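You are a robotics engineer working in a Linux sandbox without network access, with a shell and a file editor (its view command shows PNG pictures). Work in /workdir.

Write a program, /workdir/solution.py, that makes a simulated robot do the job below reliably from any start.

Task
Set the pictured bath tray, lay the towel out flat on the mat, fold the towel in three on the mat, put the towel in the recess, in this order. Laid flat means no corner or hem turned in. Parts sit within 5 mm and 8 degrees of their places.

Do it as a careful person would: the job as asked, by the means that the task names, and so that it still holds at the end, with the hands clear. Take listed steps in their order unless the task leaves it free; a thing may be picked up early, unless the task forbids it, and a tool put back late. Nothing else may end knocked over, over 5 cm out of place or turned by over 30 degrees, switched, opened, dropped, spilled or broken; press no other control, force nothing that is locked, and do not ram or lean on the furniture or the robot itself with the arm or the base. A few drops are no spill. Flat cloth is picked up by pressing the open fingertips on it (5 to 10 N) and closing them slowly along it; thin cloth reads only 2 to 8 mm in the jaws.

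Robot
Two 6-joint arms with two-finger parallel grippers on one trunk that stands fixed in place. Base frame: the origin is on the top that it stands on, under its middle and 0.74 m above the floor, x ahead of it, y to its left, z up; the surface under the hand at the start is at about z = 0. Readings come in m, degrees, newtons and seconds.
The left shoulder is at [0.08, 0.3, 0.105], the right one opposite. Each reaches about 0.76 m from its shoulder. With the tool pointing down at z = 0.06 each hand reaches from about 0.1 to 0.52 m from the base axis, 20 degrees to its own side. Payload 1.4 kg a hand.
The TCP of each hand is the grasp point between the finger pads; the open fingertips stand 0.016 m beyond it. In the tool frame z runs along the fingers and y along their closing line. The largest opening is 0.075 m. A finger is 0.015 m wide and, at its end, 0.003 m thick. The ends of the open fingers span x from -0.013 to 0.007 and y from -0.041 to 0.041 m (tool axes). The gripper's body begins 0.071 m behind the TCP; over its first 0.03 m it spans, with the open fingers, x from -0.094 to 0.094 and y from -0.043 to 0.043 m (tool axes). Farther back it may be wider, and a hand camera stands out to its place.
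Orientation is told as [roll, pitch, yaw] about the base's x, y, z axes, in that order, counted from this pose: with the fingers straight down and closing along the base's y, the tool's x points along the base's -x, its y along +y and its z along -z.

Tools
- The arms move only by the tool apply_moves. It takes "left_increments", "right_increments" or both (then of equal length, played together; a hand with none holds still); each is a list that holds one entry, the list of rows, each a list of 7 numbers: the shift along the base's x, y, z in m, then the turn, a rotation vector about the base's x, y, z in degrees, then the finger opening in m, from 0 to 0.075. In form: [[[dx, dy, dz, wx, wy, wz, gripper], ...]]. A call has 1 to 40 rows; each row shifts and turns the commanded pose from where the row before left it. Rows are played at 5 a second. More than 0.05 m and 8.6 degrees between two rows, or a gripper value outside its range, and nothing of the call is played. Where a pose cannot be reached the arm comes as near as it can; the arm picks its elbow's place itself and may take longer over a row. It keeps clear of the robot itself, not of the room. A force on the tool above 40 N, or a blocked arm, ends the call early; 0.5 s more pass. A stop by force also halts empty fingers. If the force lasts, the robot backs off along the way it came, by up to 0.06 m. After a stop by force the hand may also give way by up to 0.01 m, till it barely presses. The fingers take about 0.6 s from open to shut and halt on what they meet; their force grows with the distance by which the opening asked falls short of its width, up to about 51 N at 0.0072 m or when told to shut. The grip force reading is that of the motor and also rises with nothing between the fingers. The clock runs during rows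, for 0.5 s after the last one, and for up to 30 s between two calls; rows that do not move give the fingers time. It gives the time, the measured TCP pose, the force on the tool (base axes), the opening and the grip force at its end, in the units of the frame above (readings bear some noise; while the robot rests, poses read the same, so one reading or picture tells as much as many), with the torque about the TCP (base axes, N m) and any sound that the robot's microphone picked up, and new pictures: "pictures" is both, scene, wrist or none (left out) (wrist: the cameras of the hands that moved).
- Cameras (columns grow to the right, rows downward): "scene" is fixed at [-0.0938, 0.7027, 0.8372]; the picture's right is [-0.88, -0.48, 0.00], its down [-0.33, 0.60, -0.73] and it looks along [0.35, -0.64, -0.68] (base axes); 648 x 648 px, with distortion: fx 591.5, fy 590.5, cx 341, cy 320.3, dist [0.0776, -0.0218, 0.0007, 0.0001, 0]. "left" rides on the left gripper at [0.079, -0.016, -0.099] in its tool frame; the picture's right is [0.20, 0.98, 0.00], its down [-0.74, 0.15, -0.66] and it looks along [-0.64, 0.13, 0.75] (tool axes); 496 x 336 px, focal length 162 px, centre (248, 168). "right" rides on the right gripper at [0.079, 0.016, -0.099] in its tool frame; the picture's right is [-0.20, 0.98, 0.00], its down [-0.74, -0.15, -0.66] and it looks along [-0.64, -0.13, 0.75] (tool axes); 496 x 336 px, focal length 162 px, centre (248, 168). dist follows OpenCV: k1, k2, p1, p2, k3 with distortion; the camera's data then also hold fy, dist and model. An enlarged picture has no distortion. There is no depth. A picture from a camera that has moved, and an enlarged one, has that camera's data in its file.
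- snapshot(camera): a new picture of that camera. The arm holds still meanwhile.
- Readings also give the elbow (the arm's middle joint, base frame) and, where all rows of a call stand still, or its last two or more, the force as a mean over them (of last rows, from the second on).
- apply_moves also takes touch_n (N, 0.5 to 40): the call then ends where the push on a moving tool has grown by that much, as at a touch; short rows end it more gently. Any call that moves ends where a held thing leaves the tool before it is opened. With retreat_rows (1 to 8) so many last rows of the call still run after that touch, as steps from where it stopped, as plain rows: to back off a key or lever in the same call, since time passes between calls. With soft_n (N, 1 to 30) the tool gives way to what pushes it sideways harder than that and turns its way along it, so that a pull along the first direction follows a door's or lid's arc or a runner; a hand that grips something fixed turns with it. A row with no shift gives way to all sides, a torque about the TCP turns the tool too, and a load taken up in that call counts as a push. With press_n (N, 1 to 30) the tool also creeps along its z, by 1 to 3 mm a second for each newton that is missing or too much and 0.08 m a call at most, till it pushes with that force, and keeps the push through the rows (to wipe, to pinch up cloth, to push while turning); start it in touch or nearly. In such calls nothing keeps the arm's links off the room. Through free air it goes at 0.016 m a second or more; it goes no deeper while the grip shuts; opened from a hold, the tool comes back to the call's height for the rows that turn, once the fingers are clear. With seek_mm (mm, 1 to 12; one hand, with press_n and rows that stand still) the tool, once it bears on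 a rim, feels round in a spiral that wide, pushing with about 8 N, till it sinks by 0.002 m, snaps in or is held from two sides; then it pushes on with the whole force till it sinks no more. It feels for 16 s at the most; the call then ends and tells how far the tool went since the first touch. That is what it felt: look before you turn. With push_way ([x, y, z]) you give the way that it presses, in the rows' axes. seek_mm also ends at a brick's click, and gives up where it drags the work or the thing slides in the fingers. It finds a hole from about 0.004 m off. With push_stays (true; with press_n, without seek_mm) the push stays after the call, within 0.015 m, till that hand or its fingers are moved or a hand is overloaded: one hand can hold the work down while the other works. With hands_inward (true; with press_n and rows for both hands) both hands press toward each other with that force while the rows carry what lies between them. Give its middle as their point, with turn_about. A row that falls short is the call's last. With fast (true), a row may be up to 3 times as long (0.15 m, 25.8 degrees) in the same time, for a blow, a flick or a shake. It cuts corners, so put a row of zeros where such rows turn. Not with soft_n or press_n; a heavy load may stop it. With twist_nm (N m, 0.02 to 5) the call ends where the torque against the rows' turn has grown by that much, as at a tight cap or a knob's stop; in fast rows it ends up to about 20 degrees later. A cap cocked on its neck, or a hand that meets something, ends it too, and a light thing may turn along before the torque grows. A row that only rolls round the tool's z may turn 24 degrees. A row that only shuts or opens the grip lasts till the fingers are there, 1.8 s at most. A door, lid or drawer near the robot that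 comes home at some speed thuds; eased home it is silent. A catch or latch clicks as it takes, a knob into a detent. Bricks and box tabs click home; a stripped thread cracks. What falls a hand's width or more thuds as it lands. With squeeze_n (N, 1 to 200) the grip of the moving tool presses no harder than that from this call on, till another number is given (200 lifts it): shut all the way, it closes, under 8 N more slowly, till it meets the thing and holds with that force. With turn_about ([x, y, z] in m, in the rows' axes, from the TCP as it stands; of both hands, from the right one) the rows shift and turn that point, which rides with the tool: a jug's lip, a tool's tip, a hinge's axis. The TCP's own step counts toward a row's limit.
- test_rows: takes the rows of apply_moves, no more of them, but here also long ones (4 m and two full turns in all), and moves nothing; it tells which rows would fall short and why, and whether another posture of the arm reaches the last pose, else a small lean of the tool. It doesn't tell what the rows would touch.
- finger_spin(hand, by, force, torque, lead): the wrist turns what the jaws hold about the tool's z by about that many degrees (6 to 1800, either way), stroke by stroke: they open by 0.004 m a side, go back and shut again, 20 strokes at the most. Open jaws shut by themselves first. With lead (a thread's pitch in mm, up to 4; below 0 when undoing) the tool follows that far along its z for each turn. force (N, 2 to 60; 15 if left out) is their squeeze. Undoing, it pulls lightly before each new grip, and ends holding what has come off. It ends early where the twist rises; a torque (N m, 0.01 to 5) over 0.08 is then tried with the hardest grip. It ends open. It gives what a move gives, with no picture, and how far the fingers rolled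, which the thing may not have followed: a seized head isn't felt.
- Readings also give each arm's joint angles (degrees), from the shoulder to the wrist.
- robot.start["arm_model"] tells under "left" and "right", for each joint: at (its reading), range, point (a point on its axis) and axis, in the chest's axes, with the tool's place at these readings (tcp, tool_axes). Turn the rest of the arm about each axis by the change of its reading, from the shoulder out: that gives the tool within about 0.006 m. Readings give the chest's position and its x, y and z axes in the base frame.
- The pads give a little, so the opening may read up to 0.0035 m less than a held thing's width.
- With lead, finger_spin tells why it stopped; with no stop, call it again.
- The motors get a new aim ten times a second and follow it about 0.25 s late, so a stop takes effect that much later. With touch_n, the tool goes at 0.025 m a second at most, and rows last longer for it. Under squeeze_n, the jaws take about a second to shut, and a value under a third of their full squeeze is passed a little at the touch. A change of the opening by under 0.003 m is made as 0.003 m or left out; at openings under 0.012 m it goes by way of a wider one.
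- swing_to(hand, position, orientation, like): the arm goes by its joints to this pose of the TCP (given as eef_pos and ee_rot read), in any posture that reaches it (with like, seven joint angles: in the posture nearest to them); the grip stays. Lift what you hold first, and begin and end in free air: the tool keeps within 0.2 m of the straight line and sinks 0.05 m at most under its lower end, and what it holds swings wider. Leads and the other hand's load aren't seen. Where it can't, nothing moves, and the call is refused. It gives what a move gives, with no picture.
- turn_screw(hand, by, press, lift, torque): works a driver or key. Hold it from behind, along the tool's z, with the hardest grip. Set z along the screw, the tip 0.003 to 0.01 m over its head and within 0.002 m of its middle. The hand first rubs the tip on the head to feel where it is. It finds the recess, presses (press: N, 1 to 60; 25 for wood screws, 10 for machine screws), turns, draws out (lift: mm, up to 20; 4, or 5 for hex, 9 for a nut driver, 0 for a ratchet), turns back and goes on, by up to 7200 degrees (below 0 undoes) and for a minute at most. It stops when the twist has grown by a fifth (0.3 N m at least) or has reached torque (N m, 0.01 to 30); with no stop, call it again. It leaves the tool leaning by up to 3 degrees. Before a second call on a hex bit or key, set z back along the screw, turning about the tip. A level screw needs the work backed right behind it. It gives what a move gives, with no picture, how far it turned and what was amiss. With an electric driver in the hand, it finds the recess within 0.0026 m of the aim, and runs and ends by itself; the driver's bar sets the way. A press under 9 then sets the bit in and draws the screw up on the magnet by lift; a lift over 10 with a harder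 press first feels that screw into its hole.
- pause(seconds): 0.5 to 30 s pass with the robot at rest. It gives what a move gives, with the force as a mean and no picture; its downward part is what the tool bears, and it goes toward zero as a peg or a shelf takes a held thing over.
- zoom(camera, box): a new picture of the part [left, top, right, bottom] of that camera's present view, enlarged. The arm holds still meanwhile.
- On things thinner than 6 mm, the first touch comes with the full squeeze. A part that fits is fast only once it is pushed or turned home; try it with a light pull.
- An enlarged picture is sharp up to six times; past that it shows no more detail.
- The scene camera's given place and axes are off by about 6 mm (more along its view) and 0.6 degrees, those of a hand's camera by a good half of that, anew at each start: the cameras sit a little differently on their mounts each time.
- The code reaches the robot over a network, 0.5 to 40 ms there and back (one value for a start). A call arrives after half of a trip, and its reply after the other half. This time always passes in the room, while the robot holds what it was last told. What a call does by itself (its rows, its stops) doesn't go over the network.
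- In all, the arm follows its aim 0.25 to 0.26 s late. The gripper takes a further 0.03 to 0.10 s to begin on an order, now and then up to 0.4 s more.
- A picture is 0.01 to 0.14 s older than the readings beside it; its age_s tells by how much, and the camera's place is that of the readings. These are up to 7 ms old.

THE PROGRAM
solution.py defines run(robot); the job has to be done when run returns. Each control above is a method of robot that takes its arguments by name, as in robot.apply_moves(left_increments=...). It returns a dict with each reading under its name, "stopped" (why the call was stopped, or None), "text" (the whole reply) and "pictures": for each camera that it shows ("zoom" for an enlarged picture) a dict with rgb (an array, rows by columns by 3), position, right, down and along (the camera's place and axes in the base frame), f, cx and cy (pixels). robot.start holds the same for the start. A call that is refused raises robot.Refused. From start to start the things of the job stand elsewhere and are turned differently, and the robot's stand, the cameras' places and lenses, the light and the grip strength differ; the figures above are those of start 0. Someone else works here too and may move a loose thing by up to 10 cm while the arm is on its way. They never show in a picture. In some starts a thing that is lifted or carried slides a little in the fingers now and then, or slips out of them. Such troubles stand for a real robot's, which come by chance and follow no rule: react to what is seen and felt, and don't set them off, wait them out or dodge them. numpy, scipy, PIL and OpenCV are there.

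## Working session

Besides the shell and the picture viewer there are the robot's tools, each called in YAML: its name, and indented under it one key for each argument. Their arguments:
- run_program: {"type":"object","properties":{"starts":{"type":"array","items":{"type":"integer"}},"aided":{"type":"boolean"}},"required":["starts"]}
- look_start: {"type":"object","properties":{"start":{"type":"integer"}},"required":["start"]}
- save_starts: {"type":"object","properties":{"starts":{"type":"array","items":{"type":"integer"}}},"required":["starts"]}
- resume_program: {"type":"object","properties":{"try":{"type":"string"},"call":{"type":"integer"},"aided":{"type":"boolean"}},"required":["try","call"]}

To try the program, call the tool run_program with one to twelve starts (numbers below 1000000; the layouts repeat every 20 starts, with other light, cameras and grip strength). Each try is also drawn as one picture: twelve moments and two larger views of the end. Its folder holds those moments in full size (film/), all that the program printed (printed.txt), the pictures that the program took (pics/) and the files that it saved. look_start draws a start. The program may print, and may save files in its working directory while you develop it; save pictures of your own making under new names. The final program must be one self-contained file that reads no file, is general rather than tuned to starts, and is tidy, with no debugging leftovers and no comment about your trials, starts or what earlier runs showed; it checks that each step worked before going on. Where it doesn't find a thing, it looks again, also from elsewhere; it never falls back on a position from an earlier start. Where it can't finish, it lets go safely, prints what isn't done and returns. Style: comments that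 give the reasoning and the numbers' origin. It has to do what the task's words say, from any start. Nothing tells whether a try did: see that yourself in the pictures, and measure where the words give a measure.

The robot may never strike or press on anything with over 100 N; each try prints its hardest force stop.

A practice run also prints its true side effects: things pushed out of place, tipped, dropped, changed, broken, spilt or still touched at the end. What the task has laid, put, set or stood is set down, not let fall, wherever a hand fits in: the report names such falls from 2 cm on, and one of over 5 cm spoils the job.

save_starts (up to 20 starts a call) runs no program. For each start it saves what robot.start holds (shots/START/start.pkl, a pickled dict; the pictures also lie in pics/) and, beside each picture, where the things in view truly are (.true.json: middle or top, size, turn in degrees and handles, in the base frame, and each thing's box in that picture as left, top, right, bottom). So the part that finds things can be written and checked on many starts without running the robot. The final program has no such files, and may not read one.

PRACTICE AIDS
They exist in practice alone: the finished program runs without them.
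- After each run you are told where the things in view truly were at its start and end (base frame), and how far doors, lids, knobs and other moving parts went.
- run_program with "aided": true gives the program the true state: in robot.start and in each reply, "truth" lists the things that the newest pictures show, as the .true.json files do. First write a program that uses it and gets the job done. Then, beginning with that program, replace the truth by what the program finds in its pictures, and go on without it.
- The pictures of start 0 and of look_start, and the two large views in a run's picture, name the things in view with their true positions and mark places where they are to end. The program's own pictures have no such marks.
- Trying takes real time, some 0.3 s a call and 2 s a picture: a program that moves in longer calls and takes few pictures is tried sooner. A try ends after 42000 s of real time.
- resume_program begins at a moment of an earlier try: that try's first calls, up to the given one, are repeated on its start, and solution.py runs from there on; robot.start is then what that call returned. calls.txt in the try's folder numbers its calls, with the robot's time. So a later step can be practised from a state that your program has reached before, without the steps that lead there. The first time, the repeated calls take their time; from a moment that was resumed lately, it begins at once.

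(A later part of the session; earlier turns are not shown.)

```bash
cd /workdir; wc -l src/*.py dev/*.py; cat src/a_geometry.py
```

```text
   325 src/a_geometry.py
   497 src/b_vision.py
   381 src/c_motion.py
   209 src/d_things.py
   383 src/e_tray.py
   529 src/f_towel.py
    13 src/g_main.py
    15 dev/a1.py
    62 dev/a2.py
    24 dev/a3.py
     8 dev/build.py
    15 dev/cache.py
    21 dev/cache2.py
    92 dev/core0.py
   117 dev/core1.py
    11 dev/dry.py
    24 dev/e1.py
    27 dev/e2.py
    19 dev/e3.py
   124 dev/e4.py
    12 dev/e5.py
    20 dev/e6.py
    19 dev/e7.py
   300 dev/e_tray_old.py
    31 dev/fake.py
     9 dev/fakecloth.py
    18 dev/kin0.py
    82 dev/lib.py
     1 dev/model.py
    13 dev/mont.py
    13 dev/reach.py
    49 dev/rec.py
    16 dev/sc.py
    19 dev/sc2.py
    31 dev/sc3.py
    12 dev/t1.py
     7 dev/t10.py
    11 dev/t11.py
    11 dev/t12.py
    17 dev/t13.py
    15 dev/t14.py
     9 dev/t15.py
    30 dev/t16.py
    20 dev/t17.py
    18 dev/t18.py
    10 dev/t19.py
     9 dev/t2.py
    12 dev/t20.py
    18 dev/t21.py
    20 dev/t22.py
     8 dev/t23.py
    29 dev/t24.py
    10 dev/t25.py
    28 dev/t26.py
    15 dev/t27.py
    18 dev/t28.py
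    13 dev/t29.py
     6 dev/t3.py
    13 dev/t4.py
     6 dev/t5.py
    36 dev/t6.py
    18 dev/t7.py
    15 dev/t8.py
    20 dev/t9.py
    14 dev/tcal.py
    91 dev/trk0.py
    66 dev/trk1.py
    24 dev/vis0.py
  4178 total
import collections
import contextlib
import copy
import functools
import itertools
import math
import re

import cv2
import numpy as np
from scipy import ndimage
from scipy.spatial.distance import cdist
from scipy.spatial.transform import Rotation

# Lengths are in metres and angles in radians unless a name or comment says degrees.
# A pose is a 4x4 matrix in the base frame.
DEG = math.pi / 180
UP = np.array([0.0, 0.0, 1.0])
FULL_OPEN = 0.075
AJAR = 0.014  # nearly shut fingers hide least from the camera; below 0.012 they move slowly
TIP = 0.016  # the fingertips stand this far beyond the TCP


class Trouble(Exception):
    """A step could not be done; the text says which."""


def excused():
    """For steps of a recovery, which has to go on whether or not they work."""
    return contextlib.suppress(Trouble)


# ---------------------------------------------------------------- geometry

def rot(vector):
    return cv2.Rodrigues(np.asarray(vector, float))[0]


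def rotvec(matrix):
    return Rotation.from_matrix(matrix).as_rotvec()


def pose(place, axes=None):
    result = np.eye(4)
    result[:3, 3] = place
    if axes is not None:
        result[:3, :3] = axes
    return result


def flat_pose(x, y, yaw, z=0.0):
    return pose([x, y, z], rot(yaw * UP))


def apply(frame, points):
    return np.asarray(points, float) @ frame[:3, :3].T + frame[:3, 3]


def inverse(frame):
    return pose(-frame[:3, :3].T @ frame[:3, 3], frame[:3, :3].T)


def nudged(frame, step):
    """The pose shifted by step[:3] and turned about its own origin by step[3:] (base axes)."""
    return pose(frame[:3, 3] + step[:3], rot(step[3:]) @ frame[:3, :3])


def shifted(frame, shift):
    return pose(frame[:3, 3] + shift, frame[:3, :3])


def between(start, end, share):
    turn = rotvec(end[:3, :3] @ start[:3, :3].T)
    return nudged(start, share * np.r_[end[:3, 3] - start[:3, 3], turn])


def norm(vector):
    return float(np.linalg.norm(vector))


def unit(vector):
    return np.asarray(vector, float) / max(norm(vector), 1e-12)


def heading(vector):
    return math.atan2(vector[1], vector[0])


def level(angle):
    return np.array([math.cos(angle), math.sin(angle), 0.0])


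def wrap(angle, period=2 * math.pi):
    return (angle + period / 2) % period - period / 2


def tool_axes(yaw, tilt=0.0, toward=None):
    """Fingers down, turned by yaw, then leant by tilt so that they point toward a heading."""
    toward = yaw if toward is None else toward
    return rot(tilt * level(toward - 90 * DEG)) @ rot(yaw * UP) @ np.diag([-1.0, 1.0, -1.0])


def box_corners(xs, ys, zs):
    return np.array(list(itertools.product(xs, ys, zs)), float)


def solid_distance(gaps):
    """Signed distance to a solid from the gaps to its pairs of faces (last axis)."""
    return np.linalg.norm(np.maximum(gaps, 0), axis=-1) + np.minimum(gaps.max(axis=-1), 0)


def hand_solids(width):
    """Convex parts of the hand in the tool frame: two wedge fingers and the body.

    Tip and body sizes are from the robot's description, the wedges from its pictures."""
    wedge = np.vstack([box_corners((-0.008, 0.007), (0, 0.003), (TIP,)),
                       box_corners((-0.085, 0.007), (0, 0.022), (-0.062, -0.075))])
    fingers = [(wedge + [0, width / 2, 0]) * [1, side, 1] for side in (-1, 1)]
    return fingers + [box_corners((-0.09, -0.003), (-0.043, 0.043), (-0.064, -0.1))]


# Points about 1 cm apart on these solids: on a finger whose inner face is y = 0, and on the body.
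FINGER_SKIN = np.array([(x, y, TIP - 0.078 * share) for share in np.linspace(0, 1, 9)
                        for x in np.linspace(-0.008 - 0.077 * share, 0.007, 2 + round(7 * share))
                        for y in (0, 0.003 + 0.019 * share)])
BODY_SKIN = box_corners(np.linspace(-0.09, -0.003, 7), np.linspace(-0.043, 0.043, 7), (-0.064, -0.095))


def as_balls(points):
    return np.column_stack([points, np.zeros(len(points))])


def ball_gaps(balls, others):
    return cdist(balls[:, :3], others[:, :3]) - others[:, 3] - balls[:, 3:]


# ---------------------------------------------------------------- the arm

class Arm:
    """One arm: base yaw, three pitches, wrist yaw and roll.

    Joint vectors are motor angles. `error` holds what the calibration has learnt of how the
    real arm differs from them, so `hand` and `solve` deal in true poses."""

    # With these motor angles the upper arm stands upright and the tool points along +x.
    STRAIGHT = np.radians([0, 0, 90, 0, 90, 0])
    AXES = np.array([[0, 0, 1], [0, 1, 0], [0, 1, 0], [0, 1, 0], [0, 0, 1], [1, 0, 0]], float)
    # One sigma of the unknowns: joint zeros (the description's 2 to 6 degrees), sag per N m
    # of four joints, the camera's seat (shift, turn) and the arm's foot (shift, lean).
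    ERROR_SIGMA = np.r_[[2.5 * DEG] * 6, np.radians([0.3, 0.3, 1.0, 1.0]),
                        [0.0035] * 3, [0.4 * DEG] * 3, [0.0015] * 3, [0.2 * DEG] * 2]

    def __init__(self, name, start):
        self.name = name
        model = start["arm_model"][name]
        self.used = [i for i, axis in enumerate(model["axis"]) if any(axis)]
        self.limits = np.radians(model["range"])[self.used]
        frame, points, axes = pose(start["chest position"]), [], []
        for i, angle in zip(self.used, self.STRAIGHT):
            axis, point = unit(model["axis"][i]), np.array(model["point"][i])
            points.append(apply(frame, point))
            axes.append(frame[:3, :3] @ axis)
            turn = rot(axis * (angle - model["at"][i] * DEG))
            frame = frame @ pose(point - turn @ point, turn)
        self.signs = np.sign(np.sum(np.array(axes) * self.AXES, axis=1))
        points[4] = points[5] = np.array([points[4][0], points[0][1], points[5][2]])  # where both axes cross
        self.foot = points[0]
        self.base = np.array([[*self.foot[:2], z, 0.052] for z in (0.03, 0.1)])  # as balls
        self.links = np.diff(points + [apply(frame, model["tcp"])], axis=0) * [1, 0, 1]
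        self.error = np.zeros(len(self.ERROR_SIGMA))
        self.margin = 0.0  # extra room from the robot's own parts, once its guard has stopped the arm
        # Friction stops each joint about this far short of its command.
        self.lag = np.radians([0.33, 0.8, 0.9, 0.45, 0.4, 0.7])
        self.read(start)
        self.command = self.q.copy()
        self.grip = min(self.width, FULL_OPEN)
        self.mount = inverse(self.chain(self.q)[0]) @ camera_pose(start["pictures"][name])

    def read(self, reply):
        axes = Rotation.from_euler("xyz", reply[self.name + "_ee_rot"], degrees=True).as_matrix()
        self.read_pose(pose(reply[self.name + "_eef_pos"], axes @ tool_axes(0)),
                       np.radians(reply[self.name + "_joint angles"])[self.used])
        self.width = reply[self.name + "_gripper_width"]

    def read_pose(self, tool, rough):
        """Poses are read ten times finer than the joints, so the angles are taken from them."""
        fine = self.unchain(tool)
        self.q = fine if fine is not None and np.abs(fine - rough).max() < 2 * DEG else rough

    def chain(self, q):
        """Tool pose, joint points and joint axes of a perfect arm."""
        axes, place, points, hinges = np.eye(3), self.foot, [], []
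        for axis, link, sign, angle in zip(self.AXES, self.links, self.signs, q - self.STRAIGHT):
            points.append(place)
            hinges.append(sign * axes @ axis)
            axes = axes @ rot(axis * sign * angle)
            place = place + axes @ link
        tool = axes @ np.array([[0, 0, 1.0], [0, 1, 0], [-1, 0, 0]])
        return pose(place, tool), np.array(points), np.array(hinges)

    def unchain(self, tool):
        """The inverse of `chain` with the elbow up, or None."""
        wrist = apply(tool, [self.links[5][2], 0, -self.links[5][0]]) - self.foot
        swing = heading(wrist)
        along, across, up = rot(-swing * UP) @ tool[:3, 2]
        pitch, yaw = math.atan2(-up, along), math.asin(np.clip(across, -1, 1))
        r = math.hypot(*wrist[:2]) - self.links[0][0] - self.links[3][0] * math.cos(pitch)
        z = wrist[2] - self.links[0][2] + self.links[3][0] * math.sin(pitch)
        upper, fore = norm(self.links[1]), norm(self.links[2])
        cosine = (r * r + z * z - upper * upper - fore * fore) / (2 * upper * fore)
        if abs(cosine) > 1:
            return None
        bend = math.acos(cosine)
        shoulder = math.atan2(r, z) - math.atan2(fore * math.sin(bend), upper + fore * cosine)
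        elbow = bend - math.atan2(self.links[2][0], self.links[2][2])
        closing = (rot(swing * UP) @ rot([0, pitch, 0]) @ rot(yaw * UP)).T @ tool[:3, 1]
        angles = [swing, shoulder, elbow, wrap(pitch - shoulder - elbow), yaw,
                  math.atan2(closing[2], closing[1])]
        return self.STRAIGHT + self.signs * angles

    def load(self, q):
        """Rough gravity torque (N m) on the three pitches and the wrist yaw; sag grows with it."""
        _, shoulder, elbow, wrist, yaw, _ = (q - self.STRAIGHT) * self.signs
        pitch = shoulder + elbow + wrist
        hand = 1.5 * math.cos(pitch) * math.cos(yaw)
        fore = hand + 5.0 * math.cos(shoulder + elbow - 0.24)
        return np.array([fore + 8.3 * math.sin(shoulder), fore, hand,
                         -self.signs[4] * math.sin(pitch) * math.sin(yaw)])

    def slip(self, q):
        """True joint angles less the motors' angles."""
        return self.error[:6] + np.r_[0, self.error[6:10] * self.load(q), 0]

    def stand(self):
        """Shift and lean of the whole arm about its foot."""
        lean = rot(np.r_[self.error[19:21], 0])
        return pose(self.foot + self.error[16:19] - lean @ self.foot, lean)

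    def hand(self, q=None):
        q = self.q if q is None else q
        return self.stand() @ self.chain(q + self.slip(q))[0]

    def camera(self, q=None):
        return self.hand(q) @ nudged(self.mount, self.error[10:16])

    def camera_slopes(self, q):
        """How the camera shifts and turns with each entry of `error`."""
        tool, points, hinges = self.chain(q + self.slip(q))
        eye = apply(tool, self.mount[:3, 3])
        joints = np.vstack([np.cross(hinges, eye - points).T, hinges.T])
        lean = np.vstack([np.cross(np.eye(3)[:2], eye - self.foot).T, np.eye(3)[:, :2]])
        return np.hstack([joints, joints[:, 1:5] * self.load(q), np.kron(np.eye(2), tool[:3, :3]),
                          np.eye(6)[:, :3], lean])

    def solve(self, tool, margin=2.5 * DEG):
        """Motor angles that put the real hand at this pose, or None."""
        true = self.unchain(inverse(self.stand()) @ tool)
        if true is None:
            return None
        q = true - self.slip(true - self.slip(true))
        # A nearly straight elbow (14 degrees) makes the joints race, so it counts as a limit.
        inside = (q > self.limits[:, 0] + margin).all() and (q < self.limits[:, 1] - margin).all()
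        return q if inside and q[2] > 28 * DEG else None

    def bearing(self, place):
        return heading(np.asarray(place[:2]) - self.foot[:2])

    def links_as_balls(self, q):
        """Balls (x, y, z, radius) round the camera with its stalk, the motors and the links."""
        tool, joints, hinges = self.chain(q + self.slip(q))
        eye = self.mount[:3, 3]
        local = [[*(eye + [0.003, 0, -0.004]), 0.019], [*(eye * [0.65, 1, 1.08]), 0.012],
                 [*(eye * [0.3, 1, 1.08]), 0.012], [-0.044, 0, -0.125, 0.04]]
        balls = [[*apply(tool, ball[:3]), ball[3]] for ball in local]
        balls += [[*joints[4], 0.04], [*(joints[4] + 0.06 * self.signs[4] * hinges[4]), 0.037]]
        for a, b in zip(joints[1:3], joints[2:4]):
            balls += [[*(a + share * (b - a)), 0.048] for share in (0.25, 0.5, 0.75, 1)]
        return np.array(balls)

    def own_gap(self, q):
        """How far the hand is from being stopped at its own foot or upper arm.

        The robot's guard keeps 20 mm from the balls round the foot, and 3 mm from those of the arm."""
        links = self.links_as_balls(q)
        hand = np.vstack([as_balls(apply(self.hand(q), np.vstack([BODY_SKIN, FINGER_SKIN]))), links[:6]])
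        return min(ball_gaps(hand, self.base).min() - 0.02, ball_gaps(hand, links[6:10]).min() - 0.003) - self.margin

    def bulk(self, q):
        """The whole arm as a few balls."""
        hand = apply(self.hand(q), [[-0.005, 0, -0.01], [-0.045, 0, -0.075]])
        return np.vstack([np.column_stack([hand, [0.045, 0.068]]), self.links_as_balls(q)])

    def aims(self, path):
        """Commands for a path of postures: each joint is sent past its aim by its friction's lag."""
        place, commands = self.q, [self.command]
        for q in path:
            moves = abs(q - place) > 0.06 * DEG
            commands.append(np.where(moves, q + self.lag * np.sign(q - place), commands[-1]))
            place = np.where(moves, q, place)
        return commands

    def anchor(self, before, commands):
        """Infer the standing command from where the joints came to rest, as it cannot be read.

        A joint that was last sent one way lags on that side; without known commands (after
        a stop or a press) its own movement tells the side."""
        if commands is None:
            side = np.where(abs(self.q - before) > 0.15 * DEG, np.sign(self.q - before), 0)
        else:
            side = np.zeros(6)
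            for step in np.diff(commands, axis=0):
                side = np.where(step != 0, np.sign(step), side)
        self.command = self.q + np.where(side != 0, side * self.lag, np.clip(self.command - before, -self.lag, self.lag))

    def rows(self, commands, grips):
        tools = [self.chain(q)[0] for q in commands]
        return [[*(b[:3, 3] - a[:3, 3]), *(rotvec(b[:3, :3] @ a[:3, :3].T) / DEG), grip]
                for a, b, grip in zip(tools, tools[1:], grips)]


def camera_pose(picture):
    u, _, v = np.linalg.svd(np.array([picture["right"], picture["down"], picture["along"]]).T)
    return pose(picture["position"], u @ v)
```

```bash
cd /workdir; cat src/b_vision.py
```

```text
# ---------------------------------------------------------------- pictures

BALL = np.array([unit(way) for way in itertools.product((-1, 0, 1), repeat=3) if any(way)])


class View:
    """A picture with the pose of its camera and a mask of what the own hand hides."""

    def __init__(self, picture, frame, casts=None):
        """`casts` collects the table's hue as this camera has shown it so far."""
        self.frame = frame
        self.rgb = np.asarray(picture["rgb"])
        self.size = np.array(self.rgb.shape[1::-1])
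        self.focal = np.array([picture["f"], picture.get("fy", picture["f"])])
        self.centre = np.array([picture["cx"], picture["cy"]])
        self.dist = picture.get("dist")
        self.smooth = cv2.GaussianBlur(self.rgb.astype(np.float32), (0, 0), 0.7)
        self.white = self.find_white([] if casts is None else casts)
        self.hidden = np.zeros(self.rgb.shape[:2], np.float32)
        self.fitted = False  # whether tray or mat have confirmed the pose
        self.maps = {}

    def find_white(self, casts):
        """The table's colour: its hue is the commonest bright and nearly grey one, and stays
        with the camera; its brightness follows each picture's exposure."""
        pixels = self.smooth[::3, ::3].reshape(-1, 3)
        pixels = pixels[(pixels.max(axis=1) < 245) & (pixels[:, 1] > 110)]
        hues = tint(pixels, np.ones(3))[:, :2]
        counts, reds, blues = np.histogram2d(*hues.T, (30, 34), ((-0.1, 0.2), (-0.32, 0.02)), weights=pixels[:, 1] ** 3)
        red, blue = np.unravel_index(ndimage.gaussian_filter(counts, 1.2).argmax(), counts.shape)
        if counts.any() and len(casts) < 7:
            casts.append([reds[red] + 0.005, blues[blue] + 0.005])
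        red, blue = np.median(casts, axis=0) if casts else (0.04, -0.14)
        table = pixels[np.linalg.norm(hues - [red, blue], axis=1) < 0.04, 1]
        green = np.clip(np.percentile(table, 65), 150, 220) if len(table) > 200 else 178.0
        return (green + 6) * np.exp([red, 0, blue]) - 6

    def at(self, frame):
        other = copy.copy(self)
        other.frame = frame
        return other

    @property
    def eye(self):
        return self.frame[:3, 3]

    def depth(self, points):
        return (np.asarray(points) - self.eye) @ self.frame[:3, 2]

    def project(self, points):
        local = (np.asarray(points) - self.eye) @ self.frame[:3, :3]
        flat = local[..., :2] / np.maximum(local[..., 2:], 1e-3)
        if self.dist is not None:  # the tangential terms are below a tenth of a pixel
            square = np.minimum(np.sum(flat * flat, axis=-1, keepdims=True), 1.5)
            flat = flat * (1 + square * (self.dist[0] + square * (self.dist[1] + square * self.dist[4])))
        return flat * self.focal + self.centre

    def on_plane(self, pixels, z):
        """Where the pixels' rays meet a level plane (for cameras without distortion)."""
        flat = (np.asarray(pixels, float) - self.centre) / self.focal
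        rays = np.concatenate([flat, np.ones_like(flat[..., :1])], axis=-1) @ self.frame[:3, :3].T
        return self.eye + rays * (z - self.eye[2]) / np.minimum(rays[..., 2:], -1e-3)

    def sample(self, pixels, image=None):
        image = self.smooth if image is None else image
        grid = np.clip(pixels - 0.5, -9, 9999).astype(np.float32).reshape(-1, pixels.shape[-2], 2)
        values = cv2.remap(image, grid, None, cv2.INTER_LINEAR, borderMode=cv2.BORDER_REPLICATE)
        return values.reshape(pixels.shape[:-1] + image.shape[2:])

    def shows(self, pixels):
        inside = ((pixels > 1) & (pixels < self.size - 1)).all(axis=-1)
        return inside & (self.sample(pixels, self.hidden) < 0.1)

    def hide(self, points, rim=0.002):
        """Mask a convex solid, with a rim for the error of its place."""
        if self.depth(points).min() > 0.005:
            hull = cv2.convexHull(np.clip(self.project(points) - 0.5, -9999, 9999).round().astype(np.int32))
            cv2.fillConvexPoly(self.hidden, hull, 1.0)
            thickness = 2 * rim * self.focal[0] / self.depth(points).mean()
            cv2.polylines(self.hidden, [hull], True, 1.0, max(1, round(thickness)))

    def hide_balls(self, balls):
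        for *centre, radius in balls:
            if self.depth(centre) > 1.3 * radius:
                self.hide(centre + radius * BALL)

    def tint(self, pixels):
        return tint(self.sample(pixels), self.white)

    def looks(self, likeness):
        """How much each pixel looks like a material."""
        if likeness not in self.maps:
            self.maps[likeness] = likeness(tint(self.smooth, self.white)).astype(np.float32)
        return self.maps[likeness]

    def without(self, solids):
        """A copy in which these convex solids are masked too."""
        other = copy.copy(self)
        other.hidden = self.hidden.copy()
        for points in solids:
            other.hide(points)
        return other

    def telling(self, pixels):
        """Where the colour says something: not hidden, not burnt out, and not as dark as a motor."""
        colours = self.sample(pixels)
        return self.shows(pixels) & (colours.max(axis=-1) < 250) & (colours[..., 1] > 0.3 * self.white[1])


def tint(rgb, white):
    """Log red/green, log blue/green and log brightness against the table's colour; then the raw green.

    The first two hardly change in shadow or with the camera's colour cast."""
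    red, green, blue = np.moveaxis(np.log((rgb + 6.0) / (white + 6.0)), -1, 0)
    return np.stack([red - green, blue - green, green, rgb[..., 1]], axis=-1)


def above(value, limit, softness):
    return np.clip((value - limit) / (2 * softness) + 0.5, 0, 1)


def warmth(t):
    return t[..., 0] - t[..., 1]


def blueness(t):
    """Log blue/green, less the yellowness that shadows have here."""
    return t[..., 1] - 0.1 * np.minimum(t[..., 2], 0)


# How much a tint looks like each material, from 0 to 1. The limits lie between the tints that
# these materials and their usual backgrounds have in light and in shade.

def like_wood(t):
    return above(warmth(t), 0.35, 0.12) * above(t[..., 0], 0.0, 0.05)


def like_mat(t):
    return above(-t[..., 0], 0.17, 0.06) * above(-t[..., 1], -0.16, 0.05)


def like_towel(t):
    return above(t[..., 1], 0.17, 0.06) * above(t[..., 1] - t[..., 0], 0.26, 0.08)


def like_lit_towel(t):
    """For where the towel may lie on the strip under the robot, which is as blue but darker."""
    return like_towel(t) * above(t[..., 2], -0.42, 0.1)


def like_teal(t):
    return above(-t[..., 0], 0.42, 0.12) * above(t[..., 1] - 0.4 * t[..., 0], 0.05, 0.08)


def like_green(t):
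    return above(-t[..., 0], 0.3, 0.08) * above(-t[..., 1] + 0.3 * t[..., 0], 0.02, 0.07)


def like_purple(t):
    return above(t[..., 0], 0.12, 0.06) * above(t[..., 1], 0.18, 0.1)


def like_card(t):
    return above(t[..., 0], 0.11, 0.04) * above(-t[..., 1], 0.25, 0.08) * above(-t[..., 2], 0.2, 0.15)


def like_soap(t):
    yellow = above(-blueness(t), 0.11, 0.05) * above(t[..., 2] - t[..., 1], -0.6, 0.2)
    burnt_out = above(t[..., 3], 243, 7)
    return np.maximum(yellow, burnt_out) * above(t[..., 0], -0.2, 0.05) * above(-t[..., 0] - 0.25 * t[..., 1], -0.06, 0.03)


def like_slate(t):
    cool = blueness(t) - t[..., 0]
    grey_blue = above(cool, 0.09, 0.04) * above(-blueness(t), -0.24, 0.04) * above(t[..., 0], -0.3, 0.06)
    return np.maximum(grey_blue, like_black(t))


def like_black(t):
    return above(-t[..., 2], 1.0, 0.3) * above(-abs(t[..., 0]), -0.25, 0.08) * above(-t[..., 1], -0.2, 0.08)


def like_pale(t):
    return above(-np.hypot(t[..., 0], blueness(t)), -0.14, 0.05) * above(t[..., 2], -0.9, 0.25)


def like_clutter(t):
    """Any colour but those of the grey table and of the blue strip that the robot stands on."""
    strip = np.hypot(t[..., 0] + 0.15, blueness(t) - 0.28)
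    return above(np.minimum(np.hypot(t[..., 0], blueness(t)), strip), 0.2, 0.04)


def table_grid(x_range, y_range, step):
    """Points on the table; the first index runs along x, the second along y."""
    x, y = np.meshgrid(np.arange(*x_range, step), np.arange(*y_range, step), indexing="ij")
    return np.stack([x, y, np.zeros_like(x)], axis=-1)


# ---------------------------------------------------------------- fitting models to edges

# A kind of edge is a function of the tints inside and outside it. It gives how well they fit,
# and whether the picture gets brighter (1), darker (-1) or changes in any way (0) going outward.

def wood_ends(inner, outer):
    return (warmth(inner) > 0.2) & (warmth(inner) > warmth(outer) + 0.13), 0


def wood_darkens(inner, outer):
    return warmth(inner) > 0.2, -1


def hollow_ends(inner, outer):
    return (warmth(inner) > 0.15) & (warmth(outer) > 0.15), 1


def mat_ends(inner, outer):
    return (inner[..., 0] < -0.12) & (outer[..., 0] > inner[..., 0] + 0.06), 0


@functools.cache
def material_ends(likeness):
    def kind(inner, outer):
        inside = likeness(inner)
        return 0.25 + 0.3 * inside + 0.45 * np.maximum(inside - likeness(outer), 0), 0
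    return kind


def find_edges(view, pixels, normals, kinds, reach):
    """For each sample, the offset along its normal to the best edge within its reach (or NaN)."""
    span = math.ceil(reach.max()) + 2
    steps = np.arange(-span, span + 0.1, 0.5)
    line = pixels[:, None] + steps[None, :, None] * normals[:, None]
    along = normals[:, None, ::-1] * [1, -1]
    colours = sum(view.sample(line + k * along) for k in (-1, 0, 1)) / 3
    steps = steps[4:-4]
    change, tints = colours[:, 5:-3] - colours[:, 3:-5], tint(colours, view.white)
    slope, fitting = np.linalg.norm(change, axis=2), np.zeros(change.shape[:2])
    for kind in set(kinds):
        rows = kinds == kind
        fitting[rows], sign = kind(tints[rows, :-8], tints[rows, 8:])
        if sign:
            slope[rows] = sign * change[rows].sum(axis=2) / math.sqrt(3)
    fitting *= (slope >= np.roll(slope, 1, axis=1)) & (slope >= np.roll(slope, -1, axis=1))
    fitting *= view.shows(line[:, 4:-4]) & (abs(steps) < reach[:, None])
    # Grain grows with the root of the brightness; beyond 3 times the grain, nearness counts more.
    strength = slope / np.sqrt(colours[:, 4:-4].mean(axis=2) + 10)
    score = np.minimum(strength, 2.4 + 0.2 * strength) * np.exp(-0.7 * (steps / reach[:, None]) ** 2) * fitting
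    rows, best = np.arange(len(pixels)), np.clip(score.argmax(axis=1), 1, len(steps) - 2)
    before, peak, after = slope[rows, best - 1], slope[rows, best], slope[rows, best + 1]
    offsets = steps[best] + 0.25 * (before - after) / np.minimum(before - 2 * peak + after, -1e-6)
    return np.where(score[rows, best] > 0.5, offsets, np.nan)


def slopes_of(function, x):
    value = function(x)
    return value, np.stack([(function(x + 1e-6 * e) - value) / 1e-6 for e in np.eye(len(x))], axis=-1)


def fit_edges(model, prior, start=None, doubt=1.0):
    """Fit unknowns x (mean zero, covariance `prior`) so that a model's edges lie on the pictures'.

    model(x) yields (view, pixels_of, normals, kinds, pixels per metre) for each picture.
    The search narrows round by round from `doubt` times the prior's spread. Returns x, its
    covariance and the number of samples in view and of those that found their edge."""
    x = np.zeros(len(prior)) if start is None else start.copy()
    pull, covariance, count, found = np.linalg.inv(prior), prior, 0, 0
    for share in (1.0, 0.6, 0.3, 0.1, 0.0):
        parts, count = [], 0
        for view, pixels_of, normals, kinds, scale in model(x):
            pixels, slopes = slopes_of(pixels_of, x)
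            keep = view.shows(pixels) if len(pixels) else np.zeros(0, bool)
            if not keep.any():
                continue
            slopes = np.einsum("ni,nij->nj", normals, slopes)[keep]
            # Edges are good to a quarter of a pixel and the models to a quarter of a millimetre.
            noise = np.hypot(0.25, 0.00025 * scale[keep])
            spread = doubt * share * np.sqrt(np.einsum("ni,ij,nj->n", slopes, prior, slopes))
            reach = np.minimum(2.5 * spread + 1 + 3.5 * noise, 30)
            offsets = find_edges(view, pixels[keep], normals[keep], kinds[keep], reach)
            good = np.isfinite(offsets)
            parts.append(np.column_stack([offsets, noise, reach, slopes])[good])
            count += keep.sum()
        data = np.vstack(parts) if parts else np.zeros((0, 3 + len(x)))
        offsets, noise, reach, slopes = data[:, 0], data[:, 1], data[:, 2], data[:, 3:]
        step = np.zeros(len(x))
        for tolerance in (1.0, 0.5, 0.3, 0.2, 0.15, 0.15):
            misses = offsets - slopes @ step
            # Neighbouring samples err together, so each counts as a ninth of a measurement.
            weights = 1 / (1 + (misses / np.maximum(noise, tolerance * reach)) ** 2) / (3 * noise) ** 2
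            covariance = np.linalg.inv(pull + slopes.T @ (weights[:, None] * slopes))
            step = covariance @ (slopes.T @ (weights * offsets) - pull @ x)
        x = x + step
        found = int(np.sum(abs(offsets - slopes @ step) < 2.5 * noise))
    return x, covariance, int(count), found


def outward(view, points, tangents):
    """Outward picture normals of an outline that runs anticlockwise seen from above."""
    along = view.project(points + 1e-4 * tangents) - view.project(points)
    along /= np.linalg.norm(along, axis=1, keepdims=True) + 1e-12
    return along[:, ::-1] * [-1, 1]


# ---------------------------------------------------------------- tray and mat

# The tray in its own frame: x along its length toward the mouthwash hole, y toward the recess.
# Outer sizes are the product's; the hollows were measured in enlarged pictures.
TRAY_HALF = np.array([0.175, 0.125])
TRAY_TOP = 0.024
ROW_Y = -0.072
HOLE_X = {"mouthwash": 0.1365, "lotion": 0.0743, "bath oil": 0.012, "tub": -0.0582}
POCKET_X, POCKET_HALF = -0.135, np.array([0.027, 0.0382])
RECESS_Y, RECESS_HALF, RECESS_FLOOR = 0.049, np.array([0.1667, 0.0677]), 0.006
WALL_X = 0.41  # the wall behind the tray
# The corners of the instruction card, which leans back behind the tray's far end.
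CARD = np.vstack([box_corners((0.18, 0.29), (-0.16, 0.23), (0,)), box_corners((0.287,), (-0.16, 0.23), (0.275,))])
MAT_HALF = 0.185


def rectangle(centre, half, z, step, trim):
    """Points and tangents along a rectangle, anticlockwise, leaving out its rounded corners."""
    corners = np.asarray(centre) + np.asarray(half) * [[-1, -1], [1, -1], [1, 1], [-1, 1]]
    rows = []
    for a, b in zip(corners, np.roll(corners, -1, axis=0)):
        way = unit(b - a)
        rows += [[*(a + s * way), z, *way, 0] for s in np.arange(trim, norm(b - a) - trim, step)]
    return np.array(rows)


def circle(centre, radius, z, count):
    turn = np.linspace(0, 2 * math.pi, count, endpoint=False)
    cos, sin = np.cos(turn), np.sin(turn)
    return np.column_stack([centre[0] + radius * cos, centre[1] + radius * sin, z + 0 * cos, -sin, cos, 0 * cos])


# The hollows have a 2 mm chamfer; its lower edge is the one that shows.
TRAY_RIM = rectangle((0, 0), TRAY_HALF, TRAY_TOP - 0.0004, 0.006, 0.008)
TRAY_HOLLOWS = np.vstack(
    [rectangle((0, RECESS_Y), RECESS_HALF, TRAY_TOP - 0.002, 0.006, 0.008),
     rectangle((POCKET_X, ROW_Y), POCKET_HALF, TRAY_TOP - 0.002, 0.004, 0.004)]
    + [circle((x, ROW_Y), 0.0216 if name == "tub" else 0.0163, TRAY_TOP - 0.002, 20)
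       for name, x in HOLE_X.items()])
MAT_RIM = rectangle((0, 0), (MAT_HALF, MAT_HALF), 0.0, 0.006, 0.016)


def inside_rectangle(points, place, half):
    """Distance inside (positive) a rectangle at place = (x, y, yaw)."""
    local = apply(inverse(flat_pose(*place)), points)
    return np.min(half - abs(local[..., :2]), axis=-1)


def card_clearance(points, tray):
    """Rough distance to the instruction card."""
    x, y, z = np.moveaxis(apply(inverse(tray), points), -1, 0)
    gaps = np.stack([0.93 * (0.18 + 0.39 * z - x), abs(y - 0.035) - 0.195, z - 0.275], axis=-1)
    return solid_distance(gaps)


class Survey:
    """A Kalman filter over both arms' errors and the places of tray and mat.

    Every hand picture that shows some of their edges improves it, and gets its own exact pose."""

    # What the arm model leaves unexplained in one picture, and how far the tray may creep.
    PICTURE_NOISE = np.r_[[0.0009] * 3, [0.17 * DEG] * 3, 0.0002, 0.0002, 0.03 * DEG, [1e-5] * 3]

    def __init__(self, arms, tray, mat):
        self.arms = arms
        self.places = np.r_[tray, mat]
        # The scene camera's 6 mm and 0.6 degrees make about 2 cm on the table.
        sigma = np.r_[Arm.ERROR_SIGMA, Arm.ERROR_SIGMA, [0.02, 0.02, 3 * DEG] * 2]
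        self.covariance = np.diag(sigma ** 2)

    @property
    def tray(self):
        return flat_pose(*self.places[:3])

    @property
    def mat(self):
        return flat_pose(*self.places[3:])

    def doubt_tray(self):
        """Forget how exactly the tray's place was known."""
        self.covariance[-6:-3, -6:-3] += np.diag([0.03, 0.03, 8 * DEG]) ** 2

    def locate(self, view, arm, q):
        """The camera's pose as fitted to tray and mat, and whether the fit is sound."""
        count = len(Arm.ERROR_SIGMA)
        slopes = np.zeros((12, len(self.covariance)))
        first = self.arms.index(arm) * count
        slopes[:6, first:first + count] = arm.camera_slopes(q)
        slopes[6:, -6:] = np.eye(6)
        prior = slopes @ self.covariance @ slopes.T + np.diag(self.PICTURE_NOISE ** 2)
        vague = np.sqrt(np.diag(prior)[[0, 1, 2, 6, 7, 9, 10]].max()) > 0.03 or self.spread(view, prior) > 5
        start = self.fit_areas(view, prior) if vague else None
        doubt = min(1.0, 3 / max(self.spread(view, prior), 1e-6)) if vague else 1.0
        x, covariance, seen, found = fit_edges(lambda x: [self.edges(view, x)], prior, start, doubt)
        pull = np.linalg.inv(prior)
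        # 45 is far out for a chi-square of 12 degrees of freedom.
        if found < 25 or found < 0.35 * seen or x @ pull @ x > 45:
            return view.frame, False
        gain = self.covariance @ slopes.T @ pull
        change = gain @ x
        self.covariance = self.covariance - gain @ (prior - covariance) @ gain.T
        for k, each in enumerate(self.arms):
            each.error = each.error + change[k * count:(k + 1) * count]
        # Hand back the pose as measured against the tray's filtered place.
        fitted = flat_pose(*(self.places[:3] + x[6:9]))
        self.places = self.places + change[-6:]
        return self.tray @ inverse(fitted) @ nudged(view.frame, x[:6]), True

    def spread(self, view, prior):
        """How far off the expected edges may be, in pixels of a whole picture."""
        _, pixels_of, normals, _, _ = self.edges(view, np.zeros(12))
        pixels, slopes = slopes_of(pixels_of, np.zeros(12))
        keep = view.shows(pixels) if len(pixels) else []
        slopes = np.einsum("ni,nij->nj", normals, slopes)[keep]
        if not len(slopes):
            return 0.0
        spreads = np.sqrt(np.einsum("ni,ij,nj->n", slopes, prior, slopes))
        return float(np.percentile(spreads, 80)) * min(1.0, 170 / view.focal[0])

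    def edges(self, view, x):
        seen = view.at(nudged(view.frame, x[:6]))
        tray, mat = flat_pose(*(self.places[:3] + x[6:9])), flat_pose(*(self.places[3:] + x[9:]))
        samples = np.vstack([TRAY_RIM, TRAY_HOLLOWS, MAT_RIM])
        on_mat = (np.arange(len(samples)) >= len(samples) - len(MAT_RIM))[:, None]
        points = np.where(on_mat, apply(mat, samples[:, :3]), apply(tray, samples[:, :3]))
        tangents = np.where(on_mat, samples[:, 3:] @ mat[:3, :3].T, samples[:, 3:] @ tray[:3, :3].T)
        sight = seen.eye - points
        facing = np.sum(np.cross(tangents, UP) * sight, axis=1) > 0
        kinds = np.where(on_mat[:, 0], mat_ends, hollow_ends)
        kinds[:len(TRAY_RIM)] = np.where(facing[:len(TRAY_RIM)], wood_darkens, wood_ends)
        # The tray hides the mat's rim behind it, and the card stands on a part of it.
        grazing = points + sight * (TRAY_TOP + 0.003) / np.maximum(sight[:, 2:], 1e-3)
        covered = inside_rectangle(grazing, self.places[:3] + x[6:9], TRAY_HALF) > -0.002
        covered |= card_clearance(points, tray) < 0.004
        keep = (seen.depth(points) > 0.02) & ~(on_mat[:, 0] & covered)
        local, on_mat = samples[keep, :3], on_mat[keep]

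        def pixels_of(x):
            placed = np.where(on_mat, apply(flat_pose(*(self.places[3:] + x[9:])), local),
                              apply(flat_pose(*(self.places[:3] + x[6:9])), local))
            return view.at(nudged(view.frame, x[:6])).project(placed)

        normals = outward(seen, points[keep], tangents[keep])
        return view, pixels_of, normals, kinds[keep], view.focal[0] / seen.depth(points[keep])

    def fit_areas(self, view, prior):
        """A first fit, from afar: lay the tray on the wooden pixels and the mat on the green ones."""
        pixels = np.stack(np.meshgrid(*[np.arange(3.0, n, 6) for n in view.size]), axis=-1).reshape(-1, 2)
        colours = view.tint(pixels)
        ground = view.on_plane(pixels, 0.0)
        keep = view.telling(pixels) & (like_towel(colours) < 0.5)
        keep &= np.linalg.norm(ground - view.eye, axis=1) < 0.8
        pixels, colours = pixels[keep], colours[keep]
        labels = np.r_[like_wood(colours), like_mat(colours)]
        x, pull = np.zeros(12), np.linalg.inv(prior)

        def depths(x):
            seen = view.at(nudged(view.frame, x[:6]))
            tray = [inside_rectangle(seen.on_plane(pixels, z), self.places[:3] + x[6:9], TRAY_HALF)
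                    for z in (0.0, TRAY_TOP)]
            mat = inside_rectangle(seen.on_plane(pixels, 0.0), self.places[3:] + x[9:], MAT_HALF)
            return np.r_[np.maximum(*tray), np.where(tray[1] > 0, np.minimum(mat, -tray[1]), mat)]

        for blur in (0.015, 0.015, 0.012, 0.01, 0.008, 0.006, 0.005, 0.004, 0.003, 0.003):
            depth, slopes = slopes_of(depths, x)
            share = 0.5 + 0.5 * np.tanh(depth / blur / 2)
            slopes = slopes * (share * (1 - share) / blur)[:, None]
            x = x + np.linalg.solve(pull + slopes.T @ slopes, slopes.T @ (labels - share) - pull @ x)
        return x


def find_rectangle(views, likeness, half, z):
    """(x, y, yaw) of the rectangle of this colour within reach, or None; hidden parts do no harm."""
    step = 0.005
    grid = table_grid((0.0, 0.7), (-0.75, 0.75), step)
    votes, voters = 0.0, 1e-6
    for view in views:
        pixels = view.project(grid + z * UP)
        voting = view.telling(pixels) & (view.depth(grid) > 0.02)
        votes, voters = votes + voting * likeness(view.tint(pixels)), voters + voting
    mask = np.minimum(2 * votes / voters, 1).astype(np.float32)
    reach = step * math.ceil((norm(half) + 0.04) / step)
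    patch = table_grid((-reach, reach + step / 2), (-reach, reach + step / 2), step)
    best = (0.4 * 4 * half[0] * half[1] / step ** 2, None)  # at least 40 % of it must show
    for yaw in np.radians(np.arange(-90, 90, 3) if half[0] != half[1] else np.arange(-45, 45, 3)):
        depth = inside_rectangle(patch, (0, 0, yaw), half)
        kernel = np.where(depth > 0, 1.0, -1.0 * (depth > -0.03)).astype(np.float32)
        score = cv2.filter2D(mask, -1, kernel, borderType=cv2.BORDER_CONSTANT)
        cell = np.unravel_index(score.argmax(), score.shape)
        if score[cell] > best[0]:
            best = (score[cell], np.r_[grid[cell][:2], yaw])
    return best[1]
```

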